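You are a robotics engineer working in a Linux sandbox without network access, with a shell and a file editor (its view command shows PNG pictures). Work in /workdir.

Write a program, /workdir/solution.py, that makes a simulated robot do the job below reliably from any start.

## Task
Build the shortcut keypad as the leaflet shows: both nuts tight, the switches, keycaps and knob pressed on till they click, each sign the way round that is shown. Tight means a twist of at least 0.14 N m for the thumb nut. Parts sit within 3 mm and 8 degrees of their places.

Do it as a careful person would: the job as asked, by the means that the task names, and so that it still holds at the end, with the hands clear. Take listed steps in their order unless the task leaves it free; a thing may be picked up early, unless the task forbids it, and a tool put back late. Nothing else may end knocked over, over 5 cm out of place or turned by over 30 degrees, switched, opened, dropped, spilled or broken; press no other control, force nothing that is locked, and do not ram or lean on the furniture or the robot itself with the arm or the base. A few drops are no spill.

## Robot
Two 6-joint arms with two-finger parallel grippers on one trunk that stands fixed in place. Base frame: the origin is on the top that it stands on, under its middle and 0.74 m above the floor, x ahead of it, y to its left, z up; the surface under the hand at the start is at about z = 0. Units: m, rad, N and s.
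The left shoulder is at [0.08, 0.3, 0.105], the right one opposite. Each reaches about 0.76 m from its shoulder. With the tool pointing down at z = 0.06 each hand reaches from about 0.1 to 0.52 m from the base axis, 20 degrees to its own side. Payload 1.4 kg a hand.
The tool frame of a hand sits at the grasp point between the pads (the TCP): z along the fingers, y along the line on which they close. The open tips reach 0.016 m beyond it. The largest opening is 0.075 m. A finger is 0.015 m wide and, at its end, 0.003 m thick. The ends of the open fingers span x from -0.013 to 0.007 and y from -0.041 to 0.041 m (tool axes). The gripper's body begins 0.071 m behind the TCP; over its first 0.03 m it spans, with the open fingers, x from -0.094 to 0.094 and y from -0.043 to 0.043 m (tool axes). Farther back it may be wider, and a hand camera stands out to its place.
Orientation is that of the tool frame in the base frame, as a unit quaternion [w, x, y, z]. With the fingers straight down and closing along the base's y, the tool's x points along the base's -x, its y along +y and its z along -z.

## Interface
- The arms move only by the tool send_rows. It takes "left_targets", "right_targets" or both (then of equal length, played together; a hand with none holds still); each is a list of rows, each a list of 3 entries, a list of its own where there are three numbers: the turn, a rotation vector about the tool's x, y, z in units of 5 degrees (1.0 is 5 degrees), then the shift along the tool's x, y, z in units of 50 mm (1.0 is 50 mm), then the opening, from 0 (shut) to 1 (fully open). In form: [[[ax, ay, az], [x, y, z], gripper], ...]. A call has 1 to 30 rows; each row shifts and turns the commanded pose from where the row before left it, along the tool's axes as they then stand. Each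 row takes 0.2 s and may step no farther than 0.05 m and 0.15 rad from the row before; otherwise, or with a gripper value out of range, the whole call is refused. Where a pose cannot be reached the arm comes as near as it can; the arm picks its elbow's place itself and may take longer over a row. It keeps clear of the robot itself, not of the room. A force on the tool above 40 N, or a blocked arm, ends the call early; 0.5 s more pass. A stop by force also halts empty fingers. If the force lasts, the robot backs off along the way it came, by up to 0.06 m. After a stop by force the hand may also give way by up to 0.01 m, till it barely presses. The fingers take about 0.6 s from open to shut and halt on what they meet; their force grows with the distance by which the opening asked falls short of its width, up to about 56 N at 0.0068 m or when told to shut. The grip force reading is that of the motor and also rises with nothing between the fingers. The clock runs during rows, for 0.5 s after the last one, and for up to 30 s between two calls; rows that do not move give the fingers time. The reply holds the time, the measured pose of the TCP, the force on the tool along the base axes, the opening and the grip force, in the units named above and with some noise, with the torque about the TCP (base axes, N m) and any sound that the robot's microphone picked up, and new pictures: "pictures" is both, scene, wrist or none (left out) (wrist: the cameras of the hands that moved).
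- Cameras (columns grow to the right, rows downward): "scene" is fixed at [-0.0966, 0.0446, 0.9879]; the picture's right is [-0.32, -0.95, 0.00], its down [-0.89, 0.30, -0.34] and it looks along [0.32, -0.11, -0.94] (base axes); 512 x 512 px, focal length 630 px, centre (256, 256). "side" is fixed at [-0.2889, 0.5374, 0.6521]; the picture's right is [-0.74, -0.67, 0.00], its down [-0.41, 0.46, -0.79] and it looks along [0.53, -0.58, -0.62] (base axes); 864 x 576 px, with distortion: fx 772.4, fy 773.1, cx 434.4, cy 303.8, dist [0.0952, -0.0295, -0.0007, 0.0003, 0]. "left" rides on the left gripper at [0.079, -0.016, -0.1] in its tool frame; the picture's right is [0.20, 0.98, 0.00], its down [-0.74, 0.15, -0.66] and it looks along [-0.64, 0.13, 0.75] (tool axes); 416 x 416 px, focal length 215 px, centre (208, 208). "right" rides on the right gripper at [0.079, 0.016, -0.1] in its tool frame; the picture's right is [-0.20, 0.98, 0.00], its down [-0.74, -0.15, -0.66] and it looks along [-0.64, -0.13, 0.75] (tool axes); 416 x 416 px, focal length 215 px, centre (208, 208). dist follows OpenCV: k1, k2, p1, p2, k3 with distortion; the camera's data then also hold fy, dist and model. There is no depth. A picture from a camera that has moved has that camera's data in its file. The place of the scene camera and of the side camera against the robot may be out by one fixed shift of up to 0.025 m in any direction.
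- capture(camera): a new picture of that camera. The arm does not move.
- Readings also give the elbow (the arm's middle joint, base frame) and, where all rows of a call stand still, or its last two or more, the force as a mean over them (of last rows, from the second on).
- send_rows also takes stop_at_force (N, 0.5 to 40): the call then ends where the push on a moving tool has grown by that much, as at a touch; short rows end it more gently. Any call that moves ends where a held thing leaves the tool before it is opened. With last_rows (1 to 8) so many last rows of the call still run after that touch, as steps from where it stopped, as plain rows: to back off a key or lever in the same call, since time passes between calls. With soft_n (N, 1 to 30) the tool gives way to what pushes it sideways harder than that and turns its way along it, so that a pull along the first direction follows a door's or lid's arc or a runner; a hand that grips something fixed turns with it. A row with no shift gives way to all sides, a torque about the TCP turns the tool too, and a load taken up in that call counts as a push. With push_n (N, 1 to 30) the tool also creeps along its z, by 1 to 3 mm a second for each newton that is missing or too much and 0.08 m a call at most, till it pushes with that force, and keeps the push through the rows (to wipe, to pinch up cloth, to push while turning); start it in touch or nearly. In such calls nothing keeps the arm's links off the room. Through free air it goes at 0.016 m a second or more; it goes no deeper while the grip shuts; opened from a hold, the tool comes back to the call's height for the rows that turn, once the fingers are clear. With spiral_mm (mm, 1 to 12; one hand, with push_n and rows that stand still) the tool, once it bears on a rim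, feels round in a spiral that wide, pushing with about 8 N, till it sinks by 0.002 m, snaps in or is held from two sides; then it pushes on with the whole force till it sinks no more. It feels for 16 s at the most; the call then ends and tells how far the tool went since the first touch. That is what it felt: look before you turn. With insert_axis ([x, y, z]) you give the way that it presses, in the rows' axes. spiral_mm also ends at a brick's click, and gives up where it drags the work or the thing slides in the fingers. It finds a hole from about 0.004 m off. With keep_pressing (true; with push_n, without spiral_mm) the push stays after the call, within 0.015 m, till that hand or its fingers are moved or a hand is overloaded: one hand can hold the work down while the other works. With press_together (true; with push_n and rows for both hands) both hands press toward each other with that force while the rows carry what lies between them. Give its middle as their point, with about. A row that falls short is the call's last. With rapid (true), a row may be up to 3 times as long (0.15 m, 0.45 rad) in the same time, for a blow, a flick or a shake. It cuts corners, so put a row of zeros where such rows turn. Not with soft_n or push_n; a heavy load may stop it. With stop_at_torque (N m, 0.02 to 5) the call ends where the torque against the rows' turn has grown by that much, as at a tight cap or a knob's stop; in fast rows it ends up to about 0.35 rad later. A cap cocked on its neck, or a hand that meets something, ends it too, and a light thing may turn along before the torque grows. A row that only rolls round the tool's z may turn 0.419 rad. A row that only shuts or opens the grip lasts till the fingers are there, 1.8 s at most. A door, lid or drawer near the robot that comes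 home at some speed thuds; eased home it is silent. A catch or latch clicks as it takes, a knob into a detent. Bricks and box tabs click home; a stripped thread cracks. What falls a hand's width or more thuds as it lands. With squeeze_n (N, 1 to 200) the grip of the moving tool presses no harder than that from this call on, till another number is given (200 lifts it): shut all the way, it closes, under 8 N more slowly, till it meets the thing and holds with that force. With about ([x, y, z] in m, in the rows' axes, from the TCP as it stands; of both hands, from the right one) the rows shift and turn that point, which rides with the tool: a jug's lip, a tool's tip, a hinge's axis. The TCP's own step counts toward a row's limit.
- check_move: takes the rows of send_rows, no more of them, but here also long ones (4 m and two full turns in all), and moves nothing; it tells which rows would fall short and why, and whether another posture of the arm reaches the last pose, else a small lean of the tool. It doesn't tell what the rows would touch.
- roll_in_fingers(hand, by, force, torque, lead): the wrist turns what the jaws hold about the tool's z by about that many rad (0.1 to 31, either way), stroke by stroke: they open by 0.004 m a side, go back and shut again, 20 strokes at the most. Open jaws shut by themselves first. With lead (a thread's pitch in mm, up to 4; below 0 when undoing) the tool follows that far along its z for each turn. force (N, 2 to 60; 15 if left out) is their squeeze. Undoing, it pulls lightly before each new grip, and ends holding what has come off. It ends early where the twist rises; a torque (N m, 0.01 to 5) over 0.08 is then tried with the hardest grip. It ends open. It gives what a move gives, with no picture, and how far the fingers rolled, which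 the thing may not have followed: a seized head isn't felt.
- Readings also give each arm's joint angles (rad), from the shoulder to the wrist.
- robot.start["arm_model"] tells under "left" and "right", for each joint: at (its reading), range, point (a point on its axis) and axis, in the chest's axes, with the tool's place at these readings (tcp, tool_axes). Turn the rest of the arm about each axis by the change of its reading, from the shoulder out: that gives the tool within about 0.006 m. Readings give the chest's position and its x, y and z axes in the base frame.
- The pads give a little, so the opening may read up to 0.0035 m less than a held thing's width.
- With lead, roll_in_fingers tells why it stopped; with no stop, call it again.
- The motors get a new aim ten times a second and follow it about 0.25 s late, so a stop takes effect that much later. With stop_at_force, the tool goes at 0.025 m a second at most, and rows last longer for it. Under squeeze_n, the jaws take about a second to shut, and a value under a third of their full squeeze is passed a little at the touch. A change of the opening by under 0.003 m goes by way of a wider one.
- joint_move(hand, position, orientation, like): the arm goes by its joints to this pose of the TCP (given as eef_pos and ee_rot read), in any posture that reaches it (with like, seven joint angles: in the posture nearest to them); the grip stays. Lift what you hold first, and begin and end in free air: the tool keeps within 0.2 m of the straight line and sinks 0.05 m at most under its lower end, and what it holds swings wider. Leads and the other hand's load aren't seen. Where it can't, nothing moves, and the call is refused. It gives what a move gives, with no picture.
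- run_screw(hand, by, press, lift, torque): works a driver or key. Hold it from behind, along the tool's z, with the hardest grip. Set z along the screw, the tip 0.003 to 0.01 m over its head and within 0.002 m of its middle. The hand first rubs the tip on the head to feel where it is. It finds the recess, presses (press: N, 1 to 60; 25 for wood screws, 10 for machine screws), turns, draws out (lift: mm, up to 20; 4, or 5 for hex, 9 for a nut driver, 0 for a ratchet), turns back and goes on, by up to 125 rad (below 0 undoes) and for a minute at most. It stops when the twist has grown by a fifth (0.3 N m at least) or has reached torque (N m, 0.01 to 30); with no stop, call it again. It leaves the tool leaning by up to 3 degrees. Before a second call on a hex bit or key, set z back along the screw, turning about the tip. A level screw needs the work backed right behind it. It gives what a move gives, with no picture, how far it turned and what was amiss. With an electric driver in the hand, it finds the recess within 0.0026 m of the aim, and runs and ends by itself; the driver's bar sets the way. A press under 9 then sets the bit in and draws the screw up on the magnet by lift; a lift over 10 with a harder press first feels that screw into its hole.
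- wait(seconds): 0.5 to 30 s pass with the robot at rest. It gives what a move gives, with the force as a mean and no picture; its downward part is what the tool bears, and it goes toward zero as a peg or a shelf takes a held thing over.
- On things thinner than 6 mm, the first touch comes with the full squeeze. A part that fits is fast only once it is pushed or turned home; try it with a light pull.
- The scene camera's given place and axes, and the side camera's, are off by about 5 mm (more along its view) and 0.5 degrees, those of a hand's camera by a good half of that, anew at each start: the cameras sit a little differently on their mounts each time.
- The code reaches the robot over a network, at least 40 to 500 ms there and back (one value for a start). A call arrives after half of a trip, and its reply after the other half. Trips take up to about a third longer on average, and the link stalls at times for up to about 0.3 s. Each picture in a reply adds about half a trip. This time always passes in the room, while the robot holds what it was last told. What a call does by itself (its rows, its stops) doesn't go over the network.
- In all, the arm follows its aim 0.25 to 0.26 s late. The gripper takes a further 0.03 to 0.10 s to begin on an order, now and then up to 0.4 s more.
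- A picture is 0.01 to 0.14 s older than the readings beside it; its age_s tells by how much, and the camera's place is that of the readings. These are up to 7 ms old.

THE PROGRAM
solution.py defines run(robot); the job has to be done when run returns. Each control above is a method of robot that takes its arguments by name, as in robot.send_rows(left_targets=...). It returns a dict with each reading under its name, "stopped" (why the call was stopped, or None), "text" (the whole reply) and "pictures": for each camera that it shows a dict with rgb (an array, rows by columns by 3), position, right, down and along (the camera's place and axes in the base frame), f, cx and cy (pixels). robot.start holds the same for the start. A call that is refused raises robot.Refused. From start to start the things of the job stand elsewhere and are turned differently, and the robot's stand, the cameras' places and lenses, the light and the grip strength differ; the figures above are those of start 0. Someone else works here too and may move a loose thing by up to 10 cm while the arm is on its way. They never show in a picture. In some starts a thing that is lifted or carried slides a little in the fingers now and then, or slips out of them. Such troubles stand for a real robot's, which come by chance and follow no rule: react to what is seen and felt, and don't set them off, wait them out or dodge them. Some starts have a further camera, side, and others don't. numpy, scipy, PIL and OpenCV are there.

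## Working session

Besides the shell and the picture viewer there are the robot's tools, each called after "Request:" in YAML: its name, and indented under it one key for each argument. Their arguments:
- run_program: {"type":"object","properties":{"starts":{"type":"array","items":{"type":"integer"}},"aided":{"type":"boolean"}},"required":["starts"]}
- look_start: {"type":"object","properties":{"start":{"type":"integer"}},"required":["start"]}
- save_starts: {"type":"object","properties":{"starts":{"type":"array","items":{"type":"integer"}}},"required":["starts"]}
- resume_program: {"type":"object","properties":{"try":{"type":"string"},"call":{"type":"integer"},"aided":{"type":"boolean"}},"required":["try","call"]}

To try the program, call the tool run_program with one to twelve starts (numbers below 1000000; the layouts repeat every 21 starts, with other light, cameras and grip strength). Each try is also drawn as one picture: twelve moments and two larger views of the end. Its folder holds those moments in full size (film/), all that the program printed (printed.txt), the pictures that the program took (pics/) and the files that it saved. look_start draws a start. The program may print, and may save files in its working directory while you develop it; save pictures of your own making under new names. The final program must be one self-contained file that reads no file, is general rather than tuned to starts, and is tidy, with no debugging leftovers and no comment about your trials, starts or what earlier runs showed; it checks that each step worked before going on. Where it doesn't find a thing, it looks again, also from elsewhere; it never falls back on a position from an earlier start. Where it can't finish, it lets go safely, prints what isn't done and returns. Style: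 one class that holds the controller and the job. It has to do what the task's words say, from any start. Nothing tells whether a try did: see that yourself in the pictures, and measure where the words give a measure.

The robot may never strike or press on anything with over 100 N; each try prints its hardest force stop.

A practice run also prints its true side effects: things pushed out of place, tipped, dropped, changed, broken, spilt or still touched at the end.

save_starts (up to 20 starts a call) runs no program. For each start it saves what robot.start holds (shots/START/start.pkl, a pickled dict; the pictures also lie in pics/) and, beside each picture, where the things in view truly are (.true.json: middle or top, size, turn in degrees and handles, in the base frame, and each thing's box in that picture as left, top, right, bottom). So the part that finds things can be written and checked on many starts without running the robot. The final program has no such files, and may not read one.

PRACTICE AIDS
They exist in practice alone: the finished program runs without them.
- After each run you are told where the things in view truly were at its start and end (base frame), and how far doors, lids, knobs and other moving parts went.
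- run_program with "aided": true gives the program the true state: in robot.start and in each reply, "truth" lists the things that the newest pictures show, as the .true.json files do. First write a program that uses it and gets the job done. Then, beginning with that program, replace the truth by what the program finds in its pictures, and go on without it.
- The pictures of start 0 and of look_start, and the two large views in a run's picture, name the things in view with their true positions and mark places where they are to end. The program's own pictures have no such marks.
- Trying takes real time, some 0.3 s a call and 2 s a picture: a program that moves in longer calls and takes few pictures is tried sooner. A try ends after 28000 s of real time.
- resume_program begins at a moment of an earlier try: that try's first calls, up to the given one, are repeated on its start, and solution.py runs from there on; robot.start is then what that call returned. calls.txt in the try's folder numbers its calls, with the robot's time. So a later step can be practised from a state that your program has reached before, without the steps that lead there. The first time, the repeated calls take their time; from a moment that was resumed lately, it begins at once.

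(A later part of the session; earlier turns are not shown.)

```bash
cd /workdir; cat src/60_handle.py src/70_job.py
```

```text
    # ------------------------------------------------------------------ watching the keypad and the hand

    def keypad_shape(self, eye, floor, pivot=np.eye(4)):
        """The edges of the keypad, as far as it is built, that lie above a height and can be seen from a point.
        They are given in a frame on the keypad."""
        shapes = []
        for thing in self.things:
            if thing.slot is not None:
                shape = thing.shape.reshape(-1, 4, 3) @ thing.slot[:3, :3].T
                shape[:, 0] += thing.slot[:3, 3]
                points, shown = carry(self.base.pose, shape[:, 0]), shape[:, 0, 2] > floor
                for other in self.things:
                    if other is not thing and other.pose is not None:
                        box = inv(other.pose @ level(*other.kind.middle))
                        start, way = carry(box, points), (eye - points) @ box[:3, :3].T
                        near, far = np.sort([(side * other.kind.half - start) / way for side in (-1, 1)], 0)
                        shown &= near.max(1).clip(0) > far.min(1)
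                shape[:, 0] -= pivot[:3, 3]
                shapes.append(shape[shown].reshape(-1, 12))
        return np.vstack(shapes)

    def place_keypad(self, pose):
        for thing in self.things:
            if thing.slot is not None:
                thing.pose = pose @ thing.slot

    def watch_keypad(self, view, reach=0, depth=0.2):
        """Fits the keypad's topmost layer to a picture, from up to so many mm aside and in depth; gives whether
        it is there."""
        floor = max(thing.kind.seat for thing in self.things[:3] if thing.slot is not None)
        pivot = level((inv(self.base.pose) @ view.tool)[0, 3], 0, PLATE.seat + PLATE.top)
        shape = self.keypad_shape(view.camera[:3, 3], floor + MM, pivot)
        if len(shape) < 20:
            return False
        x, y, z, yaw = grid(span(reach, 1.5), span(reach, 1.5), span(depth, 3), span(reach / 4, 1.5))
        poses = levelled(self.base.pose @ pivot) @ level(x * MM, y * MM, z * MM * (depth > 1), yaw * DEG)
        pose, score = self.search([view], shape, poses, [2, 2, depth, 0.4, 0.3, 1], 1.2)
        self.note('keypad', score, untwist(inv(self.base.pose @ pivot) @ pose) / np.repeat([MM, DEG], 3), view, shape, pose)
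        if score > 0.22:
            self.place_keypad(pose @ inv(pivot))
        return score > 0.22

    def visit_keypad(self, arm, tool, depth=0.2):
        """Goes to a pose over the keypad, given in the keypad's frame, and measures the keypad from there."""
        for _ in range(3):
            view = self.travel(arm, self.above(arm, self.base.pose @ tool)[0], look=True)
            if arm.load:
                self.watch_load(view)
            if self.watch_keypad(view, 7.5, depth) or self.watch_keypad(view, 12, 4):
                return view
            whole = Record(**{**vars(self.base), 'shape': self.keypad_shape(self.base.pose[:3, 3] + [0, 0, 0.3], 0)})
            if not self.locate(whole):
                break
            self.place_keypad(whole.pose)
        raise Stuck('the keypad is nowhere to be seen')

    def measure_studs(self, arm, tool):
        """Measures the keypad with an empty hand: from its middle, where both studs show, and from a pose where
        a long part will hide them."""
        arm.opening = 1.0
        middle = frame(tool[:3, :3], [*tool[:2, 0] * 0.02, tool[2, 3] + 0.01])
        views = [self.visit_keypad(arm, middle, 3), self.move(arm, self.base.pose @ tool, look=True)]
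        floor = 14 * MM if self.board.slot is None else BOARD.seat + MM
        shape = self.keypad_shape(views[0].camera[:3, 3], floor)
        pose = self.track(views, shape, levelled(self.base.pose), [3, 3, 3, 0.6, 0.6, 1], (2, 2, 1.5, 1.5))
        self.note('studs', untwist(inv(self.base.pose) @ pose) / np.repeat([MM, DEG], 3), pose[2, 3] / MM, views[0], shape, pose)
        self.place_keypad(self.track(views[1:], shape, pose, [1, 1, 0.2, 0.1, 0.1, 0.1], (1.5, 1.5)))
        self.note('studs', untwist(inv(pose) @ self.base.pose) / np.repeat([MM, DEG], 3), views[1], shape, self.base.pose)

    def watch_load(self, view, trusted=False):
        """Fits the held part to a picture; it may have slid along the fingers or swung between the pads.  A small
        shift is taken for the picture's own error, unless that is trusted."""
        arm = view.arm
        thing, across = arm.load, level(yaw=heading(inv(arm.hold)))
        pose, long = view.tool @ arm.hold @ across, arm.load.kind.long
        shape = (thing.shape.reshape(-1, 4, 3) @ across[:3, :3]).reshape(-1, 12)
        z, roll, pitch = grid(np.arange(-5 if long else -3, 6), span(6 * long, 2), span(8 * long, 2))
        pads = level(*(inv(pose) @ view.tool @ level(PAD, 0, TIP - 3 * MM))[:3, 3])
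        poses = pose @ pads @ twist(np.c_[0 * z, 0 * z, z * MM, roll * DEG, pitch * DEG, 0 * z]) @ inv(pads)
        spread = [2, 1, 3, 3, 3, 2] if long else [0.5, 0.3, 1, 0.5, 0.7, 0.7]
        fitted, score = self.search([view], shape, poses, spread)
        change = inv(pose @ pads) @ fitted @ pads
        self.note('load', score, untwist(change) / np.repeat([MM, DEG], 3), view, shape, fitted)
        if norm(change[:3, 3]) < 1.5 * MM and not trusted:
            change = frame(change[:3, :3] if long else np.eye(3), [0, 0, 0])
        thing.pose = pose @ pads @ change @ inv(across @ pads)
        arm.hold = inv(view.tool) @ thing.pose

    @staticmethod
    def deeper(view, pose, depth):
        """The shift that takes a pose so much farther down along the line of sight."""
        sight = (pose - view.camera)[:3, 3]
        return level(*sight * depth / -sight[2])

    # ------------------------------------------------------------------ picking up and putting down

    def lowest_tip(self, arm, tool):
        return carry(tool, self.hand_points(arm.gap)[:8])[:, 2].min()

    def pick(self, thing, plan):
        """Looks at a part from close by and grips it.  Gives False if it has to be planned anew."""
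        arm, kind, planned = plan.arm, thing.kind, thing.pose
        breadth = kind.width * (abs(plan.grasp[:2, 1]).sum() if kind.turns and not kind.long else 1)
        arm.opening = (breadth + OPENING) / FULL_GAP
        view = self.travel(arm, self.above(arm, backed(planned @ plan.grasp, HOVER))[0], look=True)
        if not self.confirm(thing, view):
            thing.tried.append(planned @ plan.grasp)
            self.locate(thing)
            return False
        turned = untwist(inv(planned) @ thing.pose)[3:] / [5, 5, 20]
        if thing.kind is not kind or abs(turned).max() > DEG:
            return False
        thing.tried.append(thing.pose @ plan.grasp)
        if not self.in_reach(arm, thing.pose @ plan.grasp, {}, MM):
            return False
        self.straddle(thing, plan, view)
        self.centre(thing, plan)
        self.grip(arm, 0, squeeze_n=FIRM)
        self.note('gap', arm.gap / MM, (inv(self.tool(arm)) @ thing.pose - plan.hold)[:3, 3] / MM)
        if abs(arm.gap - kind.width + MM) > 2.5 * MM:
            raise Mishap('the fingers missed the %s' % thing.name)
        arm.load, arm.hold = thing, self.settled(inv(self.tool(arm)) @ thing.pose, plan.hold, kind)
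        thing.tried = []
        self.move(arm, backed(self.tool(arm), HOVER), pace=0.5)
        return True

    def straddle(self, thing, plan, view):
        """Brings the open fingers down beside a part, and feels how deep it lies."""
        arm, kind, grasp = plan.arm, thing.kind, thing.pose @ plan.grasp
        clear = backed(grasp, min(kind.top - self.lowest_tip(arm, plan.grasp) + 6 * MM, 18 * MM))
        self.move(arm, clear)
        self.trim(arm, clear, 2 * MM, 4 * MM)
        self.move(arm, backed(grasp, 3 * MM), pace=0.3)
        if kind is not PLATE:
            floor = thing.pose @ level(kind.handle, 0, kind.floor)
            for depth in np.arange(0, 13, 3) * MM:
                self.press(arm, level(z=floor[2, 3] - depth - self.lowest_tip(arm, grasp)) @ grasp, 4, pace=0.09)
                push = self.reply[arm.name + '_wrist_force'][2]
                if push > 3.3:
                    break
            sunk = floor[2, 3] - self.lowest_tip(arm, self.tool(arm)) - GIVE * push
            self.note('felt', sunk / MM, depth / MM, push, (self.tool(arm) - grasp)[:2, 3] / MM)
            if abs(sunk) > 9 * MM:
                raise Mishap('the fingers do not come down beside the %s' % thing.name)
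            thing.pose = self.deeper(view, floor, sunk) @ thing.pose
            self.move(arm, thing.pose @ plan.grasp, pace=0.3)

    def centre(self, thing, plan):
        """Moves the open fingers till a picture shows the part midway between them."""
        arm, kind = plan.arm, thing.kind
        spread = [2, 2, 2 if kind is PLATE else 0.3, *([2, 1, 1] if kind.long else [0.1, 0.1, 3])]
        for _ in range(3):
            expected, grasp = thing.pose, thing.pose @ plan.grasp
            grasp = level(z=max(-self.lowest_tip(arm, grasp), 0) * (kind is PLATE)) @ grasp
            self.trim(arm, grasp, 1.5 * MM, (0.9 if kind is SWITCH else 1.5) * MM, lever=kind.half[0])
            view = self.send(arm, [arm.aim], free=False, look=True)
            poses = expected @ level(*grid(span(3, 1), span(3, 1)) * MM)
            thing.pose, score = self.search([view], thing.shape, poses, spread)
            miss = untwist(inv(thing.pose @ inv(expected) @ grasp) @ view.tool)
            self.note('before', score, miss / np.repeat([MM, DEG], 3), view, thing.shape, thing.pose)
            if score < 0.15 or norm(miss[3:5]) > 8 * DEG:
                break
            if (abs(miss[:3]) < np.array([8, 5, 4] if kind is PLATE else [2.6, 4.5, 2.6]) * MM).all():
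                return
        raise Mishap('the %s is not between the fingers' % thing.name)

    @staticmethod
    def settled(found, planned, kind):
        """Where a part comes to lie in the hand when the pads have centred it and set it straight."""
        handle = level(kind.handle, 0, kind.tips + 4 * MM) if kind is not PLATE else level(inv(planned)[0, 3])
        shift = (found @ handle - planned @ handle)[:3, 3] * [1, 0, 1]
        return frame(np.eye(3), shift) @ planned

    def release(self, arm, room=10 * MM):
        """Takes the push off and opens the fingers."""
        arm.load, arm.opening = None, min((arm.gap + room) / FULL_GAP, 1)
        self.send(arm, [arm.motor], free=False)

    def withdraw(self, arm):
        self.move(arm, backed(self.tool(arm), 25 * MM), pace=0.4, squeeze_n=FIRM)

    def set_down(self, thing, goal, arm):
        """Puts the held part on the table."""
        tool = goal @ inv(arm.hold)
        self.travel(arm, self.above(arm, tool, 15 * MM)[0])
        self.press(arm, tool, 6)
        self.send(arm, [arm.motor], free=False)
        self.let_fall(arm)
        if goal[2, 2] < 0.5:
            vars(thing).update(vars(thing.forms[0]))
        self.release(arm)
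        self.withdraw(arm)

    def put_aside(self, arm):
        """Lifts the held part and puts it down on a free spot."""
        self.withdraw(arm)
        spots = self.free_spots(arm.load)
        self.set_down(arm.load, spots[self.effort(arm, arm.load, spots @ inv(arm.hold), 6 * MM).argmin()], arm)

    def let_fall(self, arm):
        """Takes the held part to lie on the table beneath the hand."""
        middle = self.tool(arm) @ arm.hold @ level(*arm.load.kind.middle)
        arm.load.pose = at_height(levelled(middle), 0)

    # ------------------------------------------------------------------ putting parts on the keypad

    def touch(self, arm, spot, gap=0.0):
        """Brings the empty fingertips down on a spot of the keypad, whose depth a picture leaves in doubt;
        gives whether they have met it at about the right height."""
        arm.opening = gap / FULL_GAP
        view = self.visit_keypad(arm, at_height(spot, max(LOOKOUT, spot[2, 3] + 18 * MM)) @ inv(TIPS))
        goal = self.base.pose @ spot
        self.hover(arm, TIPS, goal, 8 * MM, pace=0.5)
        self.trim(arm, goal, 1.2 * MM, 4 * MM, TIPS, 8 * MM)
        sunk = self.descend(arm, TIPS, goal[2, 3], 7 * MM)
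        if abs(sunk) < 7 * MM:
            self.place_keypad(self.deeper(view, goal, sunk) @ self.base.pose)
        return abs(sunk) < 7 * MM

    def held(self, arm):
        """The pose of the held part on the keypad."""
        return inv(self.base.pose) @ self.tool(arm) @ arm.hold

    def bear(self, arm, pose, force, aside=(0, 0), **options):
        """Presses the held part toward a pose on the keypad."""
        tool = self.base.pose @ pose @ inv(arm.hold)
        view = self.press(arm, tool, force, aside=self.base.pose[:2, :2] @ aside, **options)
        self.note('bear', force, untwist(inv(pose) @ self.held(arm)) / np.repeat([MM, DEG], 3), self.reply[arm.name + '_wrist_force'][2])
        return view

    def align(self, arm, pose):
        """Brings the held part's leading point to where it would sink onto a pose on the keypad."""
        kind = arm.load.kind
        lead, rise = arm.hold @ level(kind.lead), (8 if kind.long else 6) * MM
        view = self.hover(arm, lead, self.base.pose @ pose, rise, pace=0.5, look=not kind.long)
        if view:
            arm.load.pose = view.tool @ arm.hold
            self.watch_keypad(view)
        self.trim(arm, self.base.pose @ pose, 0.4 * MM, 0.4 * rise, lead, rise, kind.lever)
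        self.note('aligned', untwist(inv(pose) @ self.held(arm) @ level(kind.lead)) / np.repeat([MM, DEG], 3))

    def slide_in(self, arm, aim, way):
        """Dips one corner of a leaning switch into its hole, slides it into the hole's corner and sets it
        upright; gives whether it has gone in."""
        leaning = at_height(aim, SWITCH.entry)
        leaning[:3, :3] = turn(np.cross([0, 0, LEAN], [*way, 0])) @ aim[:3, :3]
        self.align(arm, level(*way * -2.4 * MM) @ leaning)
        self.sink(arm, arm.hold, (self.base.pose @ leaning)[2, 3], 2)
        self.bear(arm, at_height(leaning, 23 * MM), 1.5, 3 * way)
        self.bear(arm, at_height(aim, 22 * MM), 1, 0.5 * way)
        self.bear(arm, level(*self.held(arm)[:2, 3], aim[2, 3], heading(aim)), SWITCH.force)
        return 'snap' in self.sounds or self.held(arm)[2, 3] + GIVE * SWITCH.force < 22 * MM

    def slip_on(self, arm, aim):
        """Lowers the held part over its stud, stem or shaft for as long as it follows; gives whether it has
        gone on."""
        kind = arm.load.kind
        entry, lead = at_height(aim, kind.entry) @ twist([kind.lead, 0, 0, 0, kind.dip, 0]), arm.hold @ level(kind.lead)
        self.align(arm, entry)
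        sunk = self.descend(arm, lead, (self.base.pose @ entry)[2, 3], (8 if kind is CAP else 4) * MM)
        self.note('sunk', untwist(inv(entry) @ self.held(arm) @ level(kind.lead)) / np.repeat([MM, DEG], 3), self.reply[arm.name + '_finger_force'])
        if sunk < 2.5 * MM and kind not in (CAP, KNOB):
            return False
        if kind.long:
            return self.thread(arm, heading(aim))
< truncated lines 267-314 >
...keliest(misses, heading(lookout), kind is BOARD)
            aim = level(*spot) @ slot
            if self.slide_in(arm, aim, way) if kind is SWITCH else self.slip_on(arm, aim):
                break
            misses += [(spot, 0.35), (((self.held(arm) - slot) @ level(kind.lead))[:2, 3], 0.85)]
            self.send(arm, [arm.motor], free=False)
            clear = level(*self.held(arm)[:2, 3], kind.entry + 8 * MM, heading(slot))
            self.watch_load(self.move(arm, self.base.pose @ clear @ inv(arm.hold), look=True, pace=0.3))
        else:
            raise Mishap('the %s does not go in' % thing.name)
        self.mounted(thing, arm)  # DEV
        if kind is not CAP:
            self.send(arm, [arm.motor], free=False)
        self.note('eased', untwist(inv(slot) @ self.held(arm)) / np.repeat([MM, DEG], 3), 'tool', lookout[:2, :2].T @ ((self.held(arm) - slot) @ level(kind.lead))[:2, 3] / MM, self.sounds)
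        self.release(arm)
        thing.slot, thing.pose = slot, self.base.pose @ slot
        self.withdraw(arm)
        self.note('left', self.sounds)

    def press_home(self, thing, force=13):
        """Presses on a part of the keypad with the fingertips; gives whether it stood as high as it should."""
        spots = level(thing.x, 0, thing.kind.seat + thing.kind.top, np.arange(0, 360, 15) * DEG)
        tools, verdicts = self.base.pose @ spots @ inv(TIPS), {}
        options = [(cost + (arm is not self.busy) + 3 * abs(spot[1, 0]), arm, spot, tool) for arm in self.arms
                   for cost, spot, tool in zip(self.effort(arm, thing, tools, -thing.kind.width), spots, tools)]
        for cost, arm, spot, tool in sorted(options, key=lambda option: option[0]):
            if cost < np.inf and self.in_reach(arm, tool, verdicts, 3 * MM):
                met = self.touch(arm, spot)
                if met:
                    self.press(arm, self.tool(arm), force)
                    self.send(arm, [arm.motor], free=False)
                self.withdraw(arm)
                self.note('pressed', thing.name, met, self.clicks, self.sounds)
                return met
        raise Stuck('no hand can press on the %s' % thing.name)

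    def unlatched(self):
        """How many parts on the keypad have not clicked, or have sprung out again."""
        return max(sum(thing.slot is not None for thing in self.things[5:]) - self.clicks, 0)

    def make_fast(self, thing):
        """Presses a part home till it has clicked and none has sprung out again.  Switches spring out where the
        nuts clamp the plate off its middle, so these are eased while the switch sets it right."""
        for attempt in range(5):
            if not self.unlatched():
                self.sprung = False
                return
            nuts = self.nuts if self.sprung and thing.kind is SWITCH else []
            self.note('make_fast', self.unlatched(), len(nuts))
            for nut in nuts:
                self.loosen(nut)
            self.sprung = False
            if not self.press_home(thing, 18 if attempt else 13) or (attempt and 'snap' not in self.sounds):
                thing.slot = None
                raise Mishap('the %s does not sit in its place' % thing.name)
            if self.unlatched() and 'snap' in self.sounds and not self.sprung:
                if thing.kind is CAP:
                    return self.take_off(thing)
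                self.press_all()
            for nut in nuts:
                self.tighten(nut)
        raise Stuck('the %s keeps springing out' % thing.name)

    def press_all(self):
        """Presses on each part that lies uppermost, till the one that has come loose clicks."""
        for thing in {thing.x: thing for thing in self.things[5:] if thing.slot is not None}.values():
            if self.unlatched() and not self.press_home(thing):
                thing.slot, thing.done, thing.upset = None, False, True
                raise Mishap('the %s does not sit in its place' % thing.name)
        if self.unlatched() and not self.sprung:
            print('Something was heard to spring out, but every part sits firmly.')
            self.clicks += self.unlatched()

    def take_off(self, cap):
        """Takes a keycap off a switch that has come loose beneath it, as that will not click through the cap."""
        plan = self.plan(cap)
        arm, arm.hold = plan.arm, plan.hold
        self.touch(arm, level(cap.x, 0, CAP.seat + CAP.top, heading(cap.slot @ plan.grasp @ TIPS)))
        self.move(arm, backed(self.tool(arm), 8 * MM), pace=0.3)
        self.grip(arm, CAP.width + 12 * MM)
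        self.move(arm, cap.pose @ plan.grasp, pace=0.3)
        self.trim(arm, cap.pose @ plan.grasp, MM, MM)
        self.grip(arm, 0, squeeze_n=FIRM)
        arm.load, arm.hold = cap, self.settled(inv(self.tool(arm)) @ cap.pose, plan.hold, CAP)
        self.unlatch(arm)
        cap.slot, self.sprung = None, False
        next(thing for thing in self.things[5:] if thing.x == cap.x).done = False
        self.put_aside(arm)

    # ------------------------------------------------------------------ the nuts

    def stroke_poses(self, nut, height, yaws):
        return self.base.pose @ level(nut.x, 0, height, yaws) @ inv(TIPS)

    def stroke_range(self, nut):
        """The arm with the longest run of turns, clockwise from above, in which it can work on a nut."""
        yaws, options = -np.arange(72) * 5 * DEG, []
        tools = self.stroke_poses(nut, 0.028, yaws)
        for arm in self.arms:
            joints, efforts = self.solve(arm, tools)[0], self.effort(arm, nut, tools, OPENING)
            for count, start in itertools.product((35, 28, 21, 14), range(0, 72, 2)):
                window = (start + np.arange(count)) % 72
                if abs(np.diff(joints[window, 5])).max() < 1:
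                    cost = efforts[window].max() + 150 / count + (arm is not self.busy)
                    options.append((cost, arm, joints[window[::3]], yaws[start] + yaws[:count]))
        for cost, arm, path, window in sorted(options, key=lambda option: option[0]):
            self.make_way(arm)
            path = np.vstack([np.linspace(arm.aim, self.hub(arm, path[0]), 4)[1:], path])
            if cost < np.inf and self.allowed(arm, path) == len(path):
                self.note('window', arm.name, len(window), cost)
                return arm, window
        raise Stuck('no hand can turn the %s' % nut.name)

    def sweep(self, arm, nut, height, yaws, **options):
        """Turns the hand about a nut."""
        joints = self.solve(arm, self.stroke_poses(nut, height, yaws))[0]
        ahead = np.tanh(np.gradient(joints, axis=0) / 0.01) * (SLIDE + BACKLASH)
        self.send(arm, (joints + ahead)[1:], **options)

    def turn_to(self, arm, nut, height, yaws, yaw, **options):
        """Turns the hand about a nut as fast as it goes; gives how far it has turned clockwise."""
        start = self.stroke_angle(arm, yaws)
        self.sweep(arm, nut, height, np.linspace(start, yaw, int(abs(yaw - start) / (22 * DEG)) + 2), rapid=True, **options)
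        return start - self.stroke_angle(arm, yaws)

    def stroke_angle(self, arm, yaws):
        return yaws.mean() + wrap(heading(inv(self.base.pose) @ self.tool(arm) @ DOWN) - yaws.mean())

    def draw_tight(self, arm, nut, yaws):
        """Turns a nut on in small steps with a firm grip; gives whether the twist has reached its mark."""
        start, twists = min(yaws.mean() + 45 * DEG, yaws[0]), [0]
        self.turn_to(arm, nut, 0.030, yaws, start)
        self.grip(arm, 0, squeeze_n=FIRM)
        for yaw in np.arange(start, max(start - 100 * DEG, yaws[-1]) + 5 * DEG, -5 * DEG):
            self.sweep(arm, nut, 0.028, yaw - np.array([0, 2.5, 5]) * DEG, free=False)
            twists.append(self.reply[arm.name + '_ft_torque'][2])
            if np.mean(twists[-2:]) > TIGHT:
                break
        self.note('draw', np.array(twists) * 100, arm.gap / MM)
        self.release(arm, 12 * MM)
        return np.mean(twists[-2:]) > TIGHT

    def reach_round(self, nut):
        """Brings open fingers round a nut on its stud; gives the arm and the turns in which it can work."""
        arm, yaws = self.stroke_range(nut)
        if not self.touch(arm, level(nut.x, 0, nut.slot[2, 3] + NUT.top, yaws.mean())):
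            nut.slot = nut.slot if nut.turned else None
            raise Mishap('the %s is not on its stud' % nut.name)
        over = self.stroke_poses(nut, 0.049, yaws.mean())
        self.move(arm, over, pace=0.3)
        self.grip(arm, NUT.width + 12 * MM)
        self.trim(arm, over, 1.5 * MM, 4 * MM)
        self.move(arm, self.stroke_poses(nut, 0.032, yaws.mean()), pace=0.5)
        return arm, yaws

    def tighten(self, nut):
        """Runs a nut down its stud stroke by stroke, and then draws it tight."""
        arm, yaws = self.reach_round(nut)
        limit = nut.turned + 10
        while nut.turned < limit:
            height = max(0.032 - nut.turned * 0.5 * MM, 0.029)
            self.turn_to(arm, nut, height, yaws, yaws[0])
            self.grip(arm, 0, squeeze_n=10)
            if arm.gap < NUT.width - 5 * MM:
                nut.slot = nut.slot if nut.turned else None
                raise Mishap('the %s is not on its stud' % nut.name)
            nut.turned += self.turn_to(arm, nut, height, yaws, yaws[-1], free=False, stop_at_torque=0.1) / (2 * np.pi)
            stopped = self.reply['stopped']
            self.note('stroke', nut.turned, arm.gap / MM, self.reply[arm.name + '_ft_torque'][2] * 100, bool(stopped))
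            self.release(arm, 12 * MM)
            if (stopped or nut.turned > 6.5) and self.draw_tight(arm, nut, yaws):
                nut.slot, nut.done = at_height(nut.slot, PLATE.seat + PLATE.top), True
                return self.withdraw(arm)
        raise Stuck('the %s does not get tight' % nut.name)

    def loosen(self, nut):
        """Turns a nut back till it is clear of the plate, slowly at first and with the hardest grip."""
        eased = 0
        for _ in range(6):
            arm, yaws = self.reach_round(nut)
            start, nut.done = max(yaws.mean() - 45 * DEG, yaws[-1]), False
            self.turn_to(arm, nut, 0.030, yaws, start)
            self.trim(arm, self.stroke_poses(nut, 0.029, start), 1.2 * MM, 2 * MM)
            self.grip(arm, 0, squeeze_n=200)
            self.sweep(arm, nut, 0.029, start + np.arange(0, 41, 4) * DEG, free=False, stop_at_torque=1)
            if not self.reply['stopped']:
                self.turn_to(arm, nut, 0.029, yaws, yaws[0], free=False, stop_at_torque=1)
            if not self.reply['stopped'] and arm.gap > NUT.width - 5 * MM:
                eased += yaws[0] - start
            self.note('loosen', eased / DEG, arm.gap / MM, self.reply['stopped'])
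            self.release(arm, 12 * MM)
            self.withdraw(arm)
            if eased > 110 * DEG:
                return
        raise Stuck('the %s does not come loose' % nut.name)

    # ------------------------------------------------------------------ the job

    def bring(self, thing):
        """Takes one part from where it lies to its place, or one step nearer; gives whether it is there."""
        if thing.pose is None and not self.locate(thing):
            raise Stuck('the %s is nowhere to be seen' % thing.name)
        plan = self.plan(thing)
        slot = inv(self.base.pose) @ plan.goal
        if plan.final and thing.kind.long:
            self.measure_studs(plan.arm, at_height(slot, LOOKOUT) @ inv(plan.hold))
        elif plan.final:
            spot = level(thing.x, 0, thing.kind.entry, heading(slot @ inv(plan.hold) @ TIPS))
            self.touch(plan.arm, spot, 22 * MM * (thing.kind is SWITCH))
            self.withdraw(plan.arm)
        if not self.pick(thing, plan):
            return False
        if plan.final:
            self.mount(thing, slot, plan.arm)
        else:
            self.set_down(thing, plan.goal, plan.arm)
        return plan.final

    def recover(self, thing):
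        """After a mishap: puts down what is still held, or lets go and looks where the part has got to."""
        arm, thing.upset = self.busy, True
        if arm and arm.load and arm.gap > thing.kind.width - 5 * MM:
            return self.put_aside(arm)
        if arm:
            if arm.load:
                self.let_fall(arm)
            self.release(arm, max(thing.kind.width + 10 * MM - arm.gap, 0))
            self.withdraw(arm)
        if thing.slot is None:
            self.locate(thing)

    def fit(self, thing):
        """Takes a part one step further, and fastens it once it is in its place."""
        if thing.slot is not None or self.bring(thing):
            if thing.kind is NUT:
                self.tighten(thing)
            elif not thing.kind.long:
                self.make_fast(thing)
            thing.done = thing.slot is not None

    def build(self):
        """Works on the first part that isn't done till there is none, and tries again after mishaps."""
        tries, upset = Counter(), None
        while upset or not all(thing.done for thing in self.things):
            thing = upset or next(thing for thing in self.things if not thing.done)
            if not tries[thing.name]: self.note('checkpoint', thing.name)  # DEV
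            tries[thing.name] += 1
            if tries[thing.name] > 20:
                raise Stuck('the %s could not be fitted' % thing.name)
            try:
                self.recover(thing) if upset else self.fit(thing)
                upset = None
                if all(other.done for other in self.things):
                    self.stand_clear()
                    self.things[-1].done = not self.unlatched()
            except Mishap as mishap:
                self.note('MISHAP', str(mishap)[:110], self.sounds)
                print('Trying again:', mishap)
                upset = thing

    def stand_clear(self):
        """Puts down or lets go of what is held, and takes the hand away."""
        arm = self.busy
        if arm and arm.load:
            self.recover(arm.load)
        elif arm and self.tool(arm)[2, 3] < LOOKOUT + TIP:
            self.release(arm)
            self.withdraw(arm)
        if self.busy:
            self.travel(self.busy, PARK)

    def work(self):
        try:
            if not self.views:  # DEV
              self.survey()
              self.calibrate()
              self.find_parts()
            self.build()
        except (Stuck, Mishap) as trouble:
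            self.note('STUCK', trouble)
            print('Stopped:', trouble)
        try:
            self.stand_clear()
        except (Stuck, Mishap) as trouble:
            print('The hands are not clear:', trouble)
        missing = [thing.name for thing in self.things if not thing.done]
        print('Not done: ' + ', '.join(missing) if missing else 'The keypad is built.')
        self.note('DONE' if not missing else 'FAILED')


def run(robot):
    KeypadBuilder(robot).work()
```

```bash
cd /workdir; sed -n 262,320p src/60_handle.py; cat dv.py ed.py exp059.py mk.sh lv.sh
```

```text
        self.note('sunk', untwist(inv(entry) @ self.held(arm) @ level(kind.lead)) / np.repeat([MM, DEG], 3), self.reply[arm.name + '_finger_force'])
        if sunk < 2.5 * MM and kind not in (CAP, KNOB):
            return False
        if kind.long:
            return self.thread(arm, heading(aim))
        if 'snap' not in self.sounds:
            self.bear(arm, level(*self.held(arm)[:2, 3], kind.seat, heading(aim)), kind.force)
        return self.held(arm)[2, 3] < kind.entry - 4 * MM if kind is NUT else 'snap' in self.sounds

    def thread(self, arm, yaw):
        """Lowers a long part that has found one stud, and swings it from side to side till the other end has
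        found its own; gives whether both ends have gone down over their studs."""
        kind, lead = arm.load.kind, level(arm.load.kind.lead)

        def lower(height, force):
            pose = level(*(self.held(arm) @ lead)[:2, 3], height, yaw) @ inv(lead)
            self.watch_load(self.bear(arm, pose, force, look=True))
            ends = carry(self.held(arm), np.outer(STUDS, [MM, 0, 0]))
            self.note('ends', ends.ravel() / MM)
            return ends[:, 2].max() < height + 5 * MM, np.ptp(ends[:, 1]) < 12 * MM

        for swing in (0.03, 0.045, 0.06, 0):
            down, straight = lower(kind.entry - 10 * MM, 1)
            if down:
                return straight and all(lower(kind.seat, kind.force))
            if swing:
                spin = np.linalg.solve(self.jacobian(arm, arm.link, arm.hold @ lead), [0, 0, 0, 0, 0, swing])
                self.send(arm, arm.aim + np.outer(np.sin(np.linspace(0, 4 * np.pi, 29)), spin), free=False)
        return False

    @staticmethod
    def likeliest(misses, sight, bias):
        """The likeliest spot for a part's hole that misses have not ruled out.  Pictures leave most doubt along
        the camera's line of sight, and a bias along it."""
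        spots = grid(span(4.5, 0.25), span(4.5, 0.25)).T
        chance = (1 + ((spots[:, 0] - bias) / 3) ** 2 + (spots[:, 1] / 2) ** 2) ** -3
        spots = spots @ turn([0, 0, -sight])[:2, :2] * MM
        for spot, weight in misses:
            chance *= 1 - weight * np.exp(-0.5 * (norm(spots - spot, axis=1) / (0.7 * MM)) ** 2)
        return spots[chance.argmax()]

    def mount(self, thing, slot, arm):
        """Brings the held part over its place and offers it, a little aside each time, till it goes in."""
        kind, lookout = thing.kind, at_height(slot, LOOKOUT) @ inv(arm.hold)
        if kind.long:
            self.watch_load(self.travel(arm, self.above(arm, self.base.pose @ lookout)[0], look=True), trusted=True)
        else:
            self.visit_keypad(arm, lookout)
        if kind is CAP:
            self.grip(arm, 0, squeeze_n=self.light)
        self.sounds, misses = [], []
        for way in np.tile(DIAGONALS, (4 if kind.long else 2, 1)):
            spot = self.likeliest(misses, heading(lookout), kind is BOARD)
            aim = level(*spot) @ slot
            if self.slide_in(arm, aim, way) if kind is SWITCH else self.slip_on(arm, aim):
                break
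            misses += [(spot, 0.35), (((self.held(arm) - slot) @ level(kind.lead))[:2, 3], 0.85)]
            self.send(arm, [arm.motor], free=False)
            clear = level(*self.held(arm)[:2, 3], kind.entry + 8 * MM, heading(slot))
import os
for k in('OMP_NUM_THREADS','OPENBLAS_NUM_THREADS'): os.environ[k]='1'
import sys,pickle,glob,time; sys.path.insert(0,'/workdir')
from kp import *
import kp
cv2.setNumThreads(1)
np.set_printoptions(suppress=True,linewidth=220,precision=1)
class Tap:
    """logs every call"""
    def __init__(s,r): s.r=r;s.start=r.start;s.Refused=r.Refused;s.log=[('start',{},r.start)]
    def __getattr__(s,n):
        def f(**k):
            r=getattr(s.r,n)(**k);s.log.append((n,k,r));return r
        return f
def pack(v): return Record(**{**vars(v),'image':v.image.astype(np.uint8)})
def save(b,name='state.pkl',**extra):
    d={k:v for k,v in vars(b).items() if k not in('robot','reply','views')};d['views']=[pack(v) for v in b.views];d.update(extra);pickle.dump(d,open(name,'wb'))
def restore(run,name='state.pkl',cls=None):
    b=object.__new__(cls or KeypadBuilder);vars(b).update(pickle.load(open((glob.glob('/workdir/runs/'+run)+glob.glob('/workdir/st/'+run))[0]+'/'+name,'rb')))
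    for v in b.views+getattr(b,'close',[]): v.image=v.image.astype(np.float32)
    return b
KINDS=dict(base=BASE,board=BOARD,plate=PLATE,nut=NUT,switch=SWITCH,keycap=CAP,knob=KNOB)
def rekind(b):
    new=leaflet()
    for n in new:
        t=[t for t in b.things if t.name==n.name][0];k=[f.kind for f in t.forms].index(t.kind) if hasattr(t,'forms') else 0
        vars(n).update({a:v for a,v in vars(t).items() if a in('pose','slot','done','upset','turned','tried')},**vars(n.forms[min(k,len(n.forms)-1)]))
    for a in b.arms:
        if a.load: a.load=[n for n in new if n.name==a.load.name][0]
    b.things=new;b.base,b.board,b.plate=new[:3];b.nuts=new[3:5]
    for k,v in dict(rear=level(.6),clicks=0,table=((.26,0),(.32,.7))).items(): vars(b).setdefault(k,v)
    return b
def fmt(x):
    if isinstance(x,np.ndarray): return '['+' '.join('%.1f'%v for v in x.ravel())+']'
    if isinstance(x,(float,np.floating)): return '%.2f'%x if abs(x)<1 else '%.1f'%x
    return str(x)
class Dev(KeypadBuilder):
    """logs notes to log.txt, fits to fits.pkl, checkpoints to cp_N.pkl"""
    calls0=0;stop=None;cur='';limit=1700
    def calls(s): return s.calls0+len(s.robot.log)-1
    def note(s,*w):
        if w[0]=='short?' and not w[1]: return
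        if w[0]=='checkpoint':
            pickle.dump({**{k:v for k,v in vars(s).items() if k not in('robot','reply','views','fits')},'views':[Record(**{**vars(v),'image':None,'free':None}) for v in s.views],'calls0':s.calls()},open('cp_%s.pkl'%w[1].replace(' ','_'),'wb'))
            if not s.calls0 and w[1]=='board': save(s)
        k=[i for i,x in enumerate(w) if hasattr(x,'camera')]
        if k:
            v=w[k[0]];s.fits=getattr(s,'fits',[]);w,rest=w[:k[0]]+('#%d'%len(s.fits),),w[k[0]+1:]
            s.fits.append((w[0],s.calls(),Record(**{**vars(pack(v)),'arm':Record(name=v.arm.name,lens=v.arm.lens)}),*[np.array(x,np.float32) for x in rest],s.reply.get('truth')))
        if w[0]=='checkpoint': s.cur=w[1]
        if w[0] in('ends','located','confirm','load','sunk','eased','MISHAP','gap','left','aligned'):
            key=s.cur.replace('first ','').replace('second ','').split()[0];me=[t for t in s.things if t.name==s.cur]
            T=[t for t in s.reply.get('truth') or [] if key in t['name']]
            if T and me and me[0].pose is not None:
                a=s.busy;p=(s.tool(a)[:3,3] if a else me[0].pose[:3,3]);t=min(T,key=lambda t:norm(np.array(t['centre'])-p))
                w=w+('| z%d-%d t%d'%(t['foot_top_z'][0]*1e3,t['foot_top_z'][1]*1e3,t['tilt']),)+((np.array(t['centre'][:2])*1e3,) if w[0]=='MISHAP' else ())
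        if s.calls()>s.limit: raise KeyboardInterrupt
        open('log.txt','a').write('%d %.0fs '%(s.calls(),s.reply['clock'])+' '.join(map(fmt,w))+'\n')
        if w[0]=='checkpoint' and w[1]==s.stop: raise KeyboardInterrupt
def session(robot,cls=Dev,resume=None,stop=None,job=None):
    import traceback
    r=Tap(robot)
    if resume:
        b=object.__new__(cls);vars(b).update(pickle.load(open(glob.glob('/workdir/runs/'+resume[0])[0]+'/cp_%s.pkl'%resume[1],'rb')));rekind(b);b.robot=r;b.reply=robot.start
    else: b=cls(r)
    b.stop=stop
    try: (job or cls.work)(b)
    except KeyboardInterrupt: pass
    except Exception as e: open('log.txt','a').write(traceback.format_exc());print('EXC',repr(e)[:200])
    finally:
        pickle.dump(getattr(b,'fits',[]),open('fits.pkl','wb'));pickle.dump([(n,k,{a:c for a,c in x.items() if a!='pictures'}) for n,k,x in r.log],open('log.pkl','wb'));print('cpu %.0f'%time.process_time())
def sub(f,a,b):
    f='/workdir/src/'+f;s=open(f).read(); assert s.count(a)==1,(f,s.count(a),a); open(f,'w').write(s.replace(a,b))
def method(f,name,new):
    """replace a method (with its decorator) by new text"""
    import re
    f='/workdir/src/'+f;s=open(f).read();m=re.search(r'(    @staticmethod\n)?    def %s\(.*?\n(?=\n    (def |@|# ---)|\n\ndef |\Z)'%name,s,re.S);assert m,name
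    open(f,'w').write(s[:m.start()]+(new.strip('\n')+'\n' if new else '')+s[m.end()+(not new):])
import sys,os;sys.path.insert(0,'/workdir')
from dv import *
S=int(os.getcwd().split('start')[-1])
class Exp(Dev):
    limit=1450;provoked=False;hard=False;waited=False
    def mount(s,thing,slot,arm):
        s.light=[3,6][(S+s.things.index(thing))%2]
        if thing.name=='cream keycap' and not s.provoked: s.light=40
        if thing.kind is CAP: s.note('light',s.light)
        Dev.mount(s,thing,slot,arm)
    def rock(s,arm,vec,angles):
        n,aim=len(s.sounds),arm.aim.copy()
        spin=np.linalg.solve(s.jacobian(arm,arm.link,arm.hold),[0,0,0,*(s.base.pose[:3,:3]@vec*DEG)])
        for a in angles:
            s.send(arm,np.linspace(arm.aim,aim+a*spin,4)[1:],free=False)
            T=np.array(s.reply[arm.name+'_ft_torque']);s.note('rock',vec,a,T*100,np.array(s.reply[arm.name+'_wrist_force']),s.sounds[n:])
            if 'pop' in s.sounds[n:] or abs(T[2])>.45: break
        s.send(arm,np.linspace(arm.aim,aim,4)[1:],free=False)
        return 'pop' in s.sounds[n:]
    def mounted(s,thing,arm):
        if thing.name=='yellow switch' and S%2 and not s.waited:
            s.waited=True;s.note('holding',s.sounds)
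            for _ in range(3): s.send(arm,[arm.aim]*29,free=False)
        if thing.name=='cream keycap' and not s.provoked:
            s.provoked=True
            if 'pop' not in s.sounds: s.bear(arm,level(*s.held(arm)[:2,3],CAP.seat,heading(s.held(arm))),8)
            if 'pop' not in s.sounds: s.rock(arm,[0,1,0],[1,-1,2,-2,3,-3])
    def take_off(s,cap):
        if not s.hard and S%2==0:
            s.hard=True;s.press_home(cap,28)
            if not s.unlatched(): s.note('HARD PRESS DID IT');return
        Dev.take_off(s,cap)
    def unlatch(s,arm):
        V=[[0,0,1],[1,0,0],[0,1,0]];k=S%3
        for vec in V[k:]+V[:k]:
            if s.rock(arm,vec,[2,4,6,9,12]): return
def run(robot): session(robot,Exp)
#!/bin/sh
cd /workdir; cat src/*.py > kp.py; python3 -m pyflakes kp.py 2>/dev/null; python3 -c "import kp"
#!/bin/sh
# lv.sh run [grep -v pattern]
for r in runs/$1; do echo "== $r"; grep -v -E "trim|^ |${2:-xxx}" $r/log.txt | sed 's/-0\.0/0/g; s/ 0\.0\b/ 0/g' | cut -c1-130; done
```

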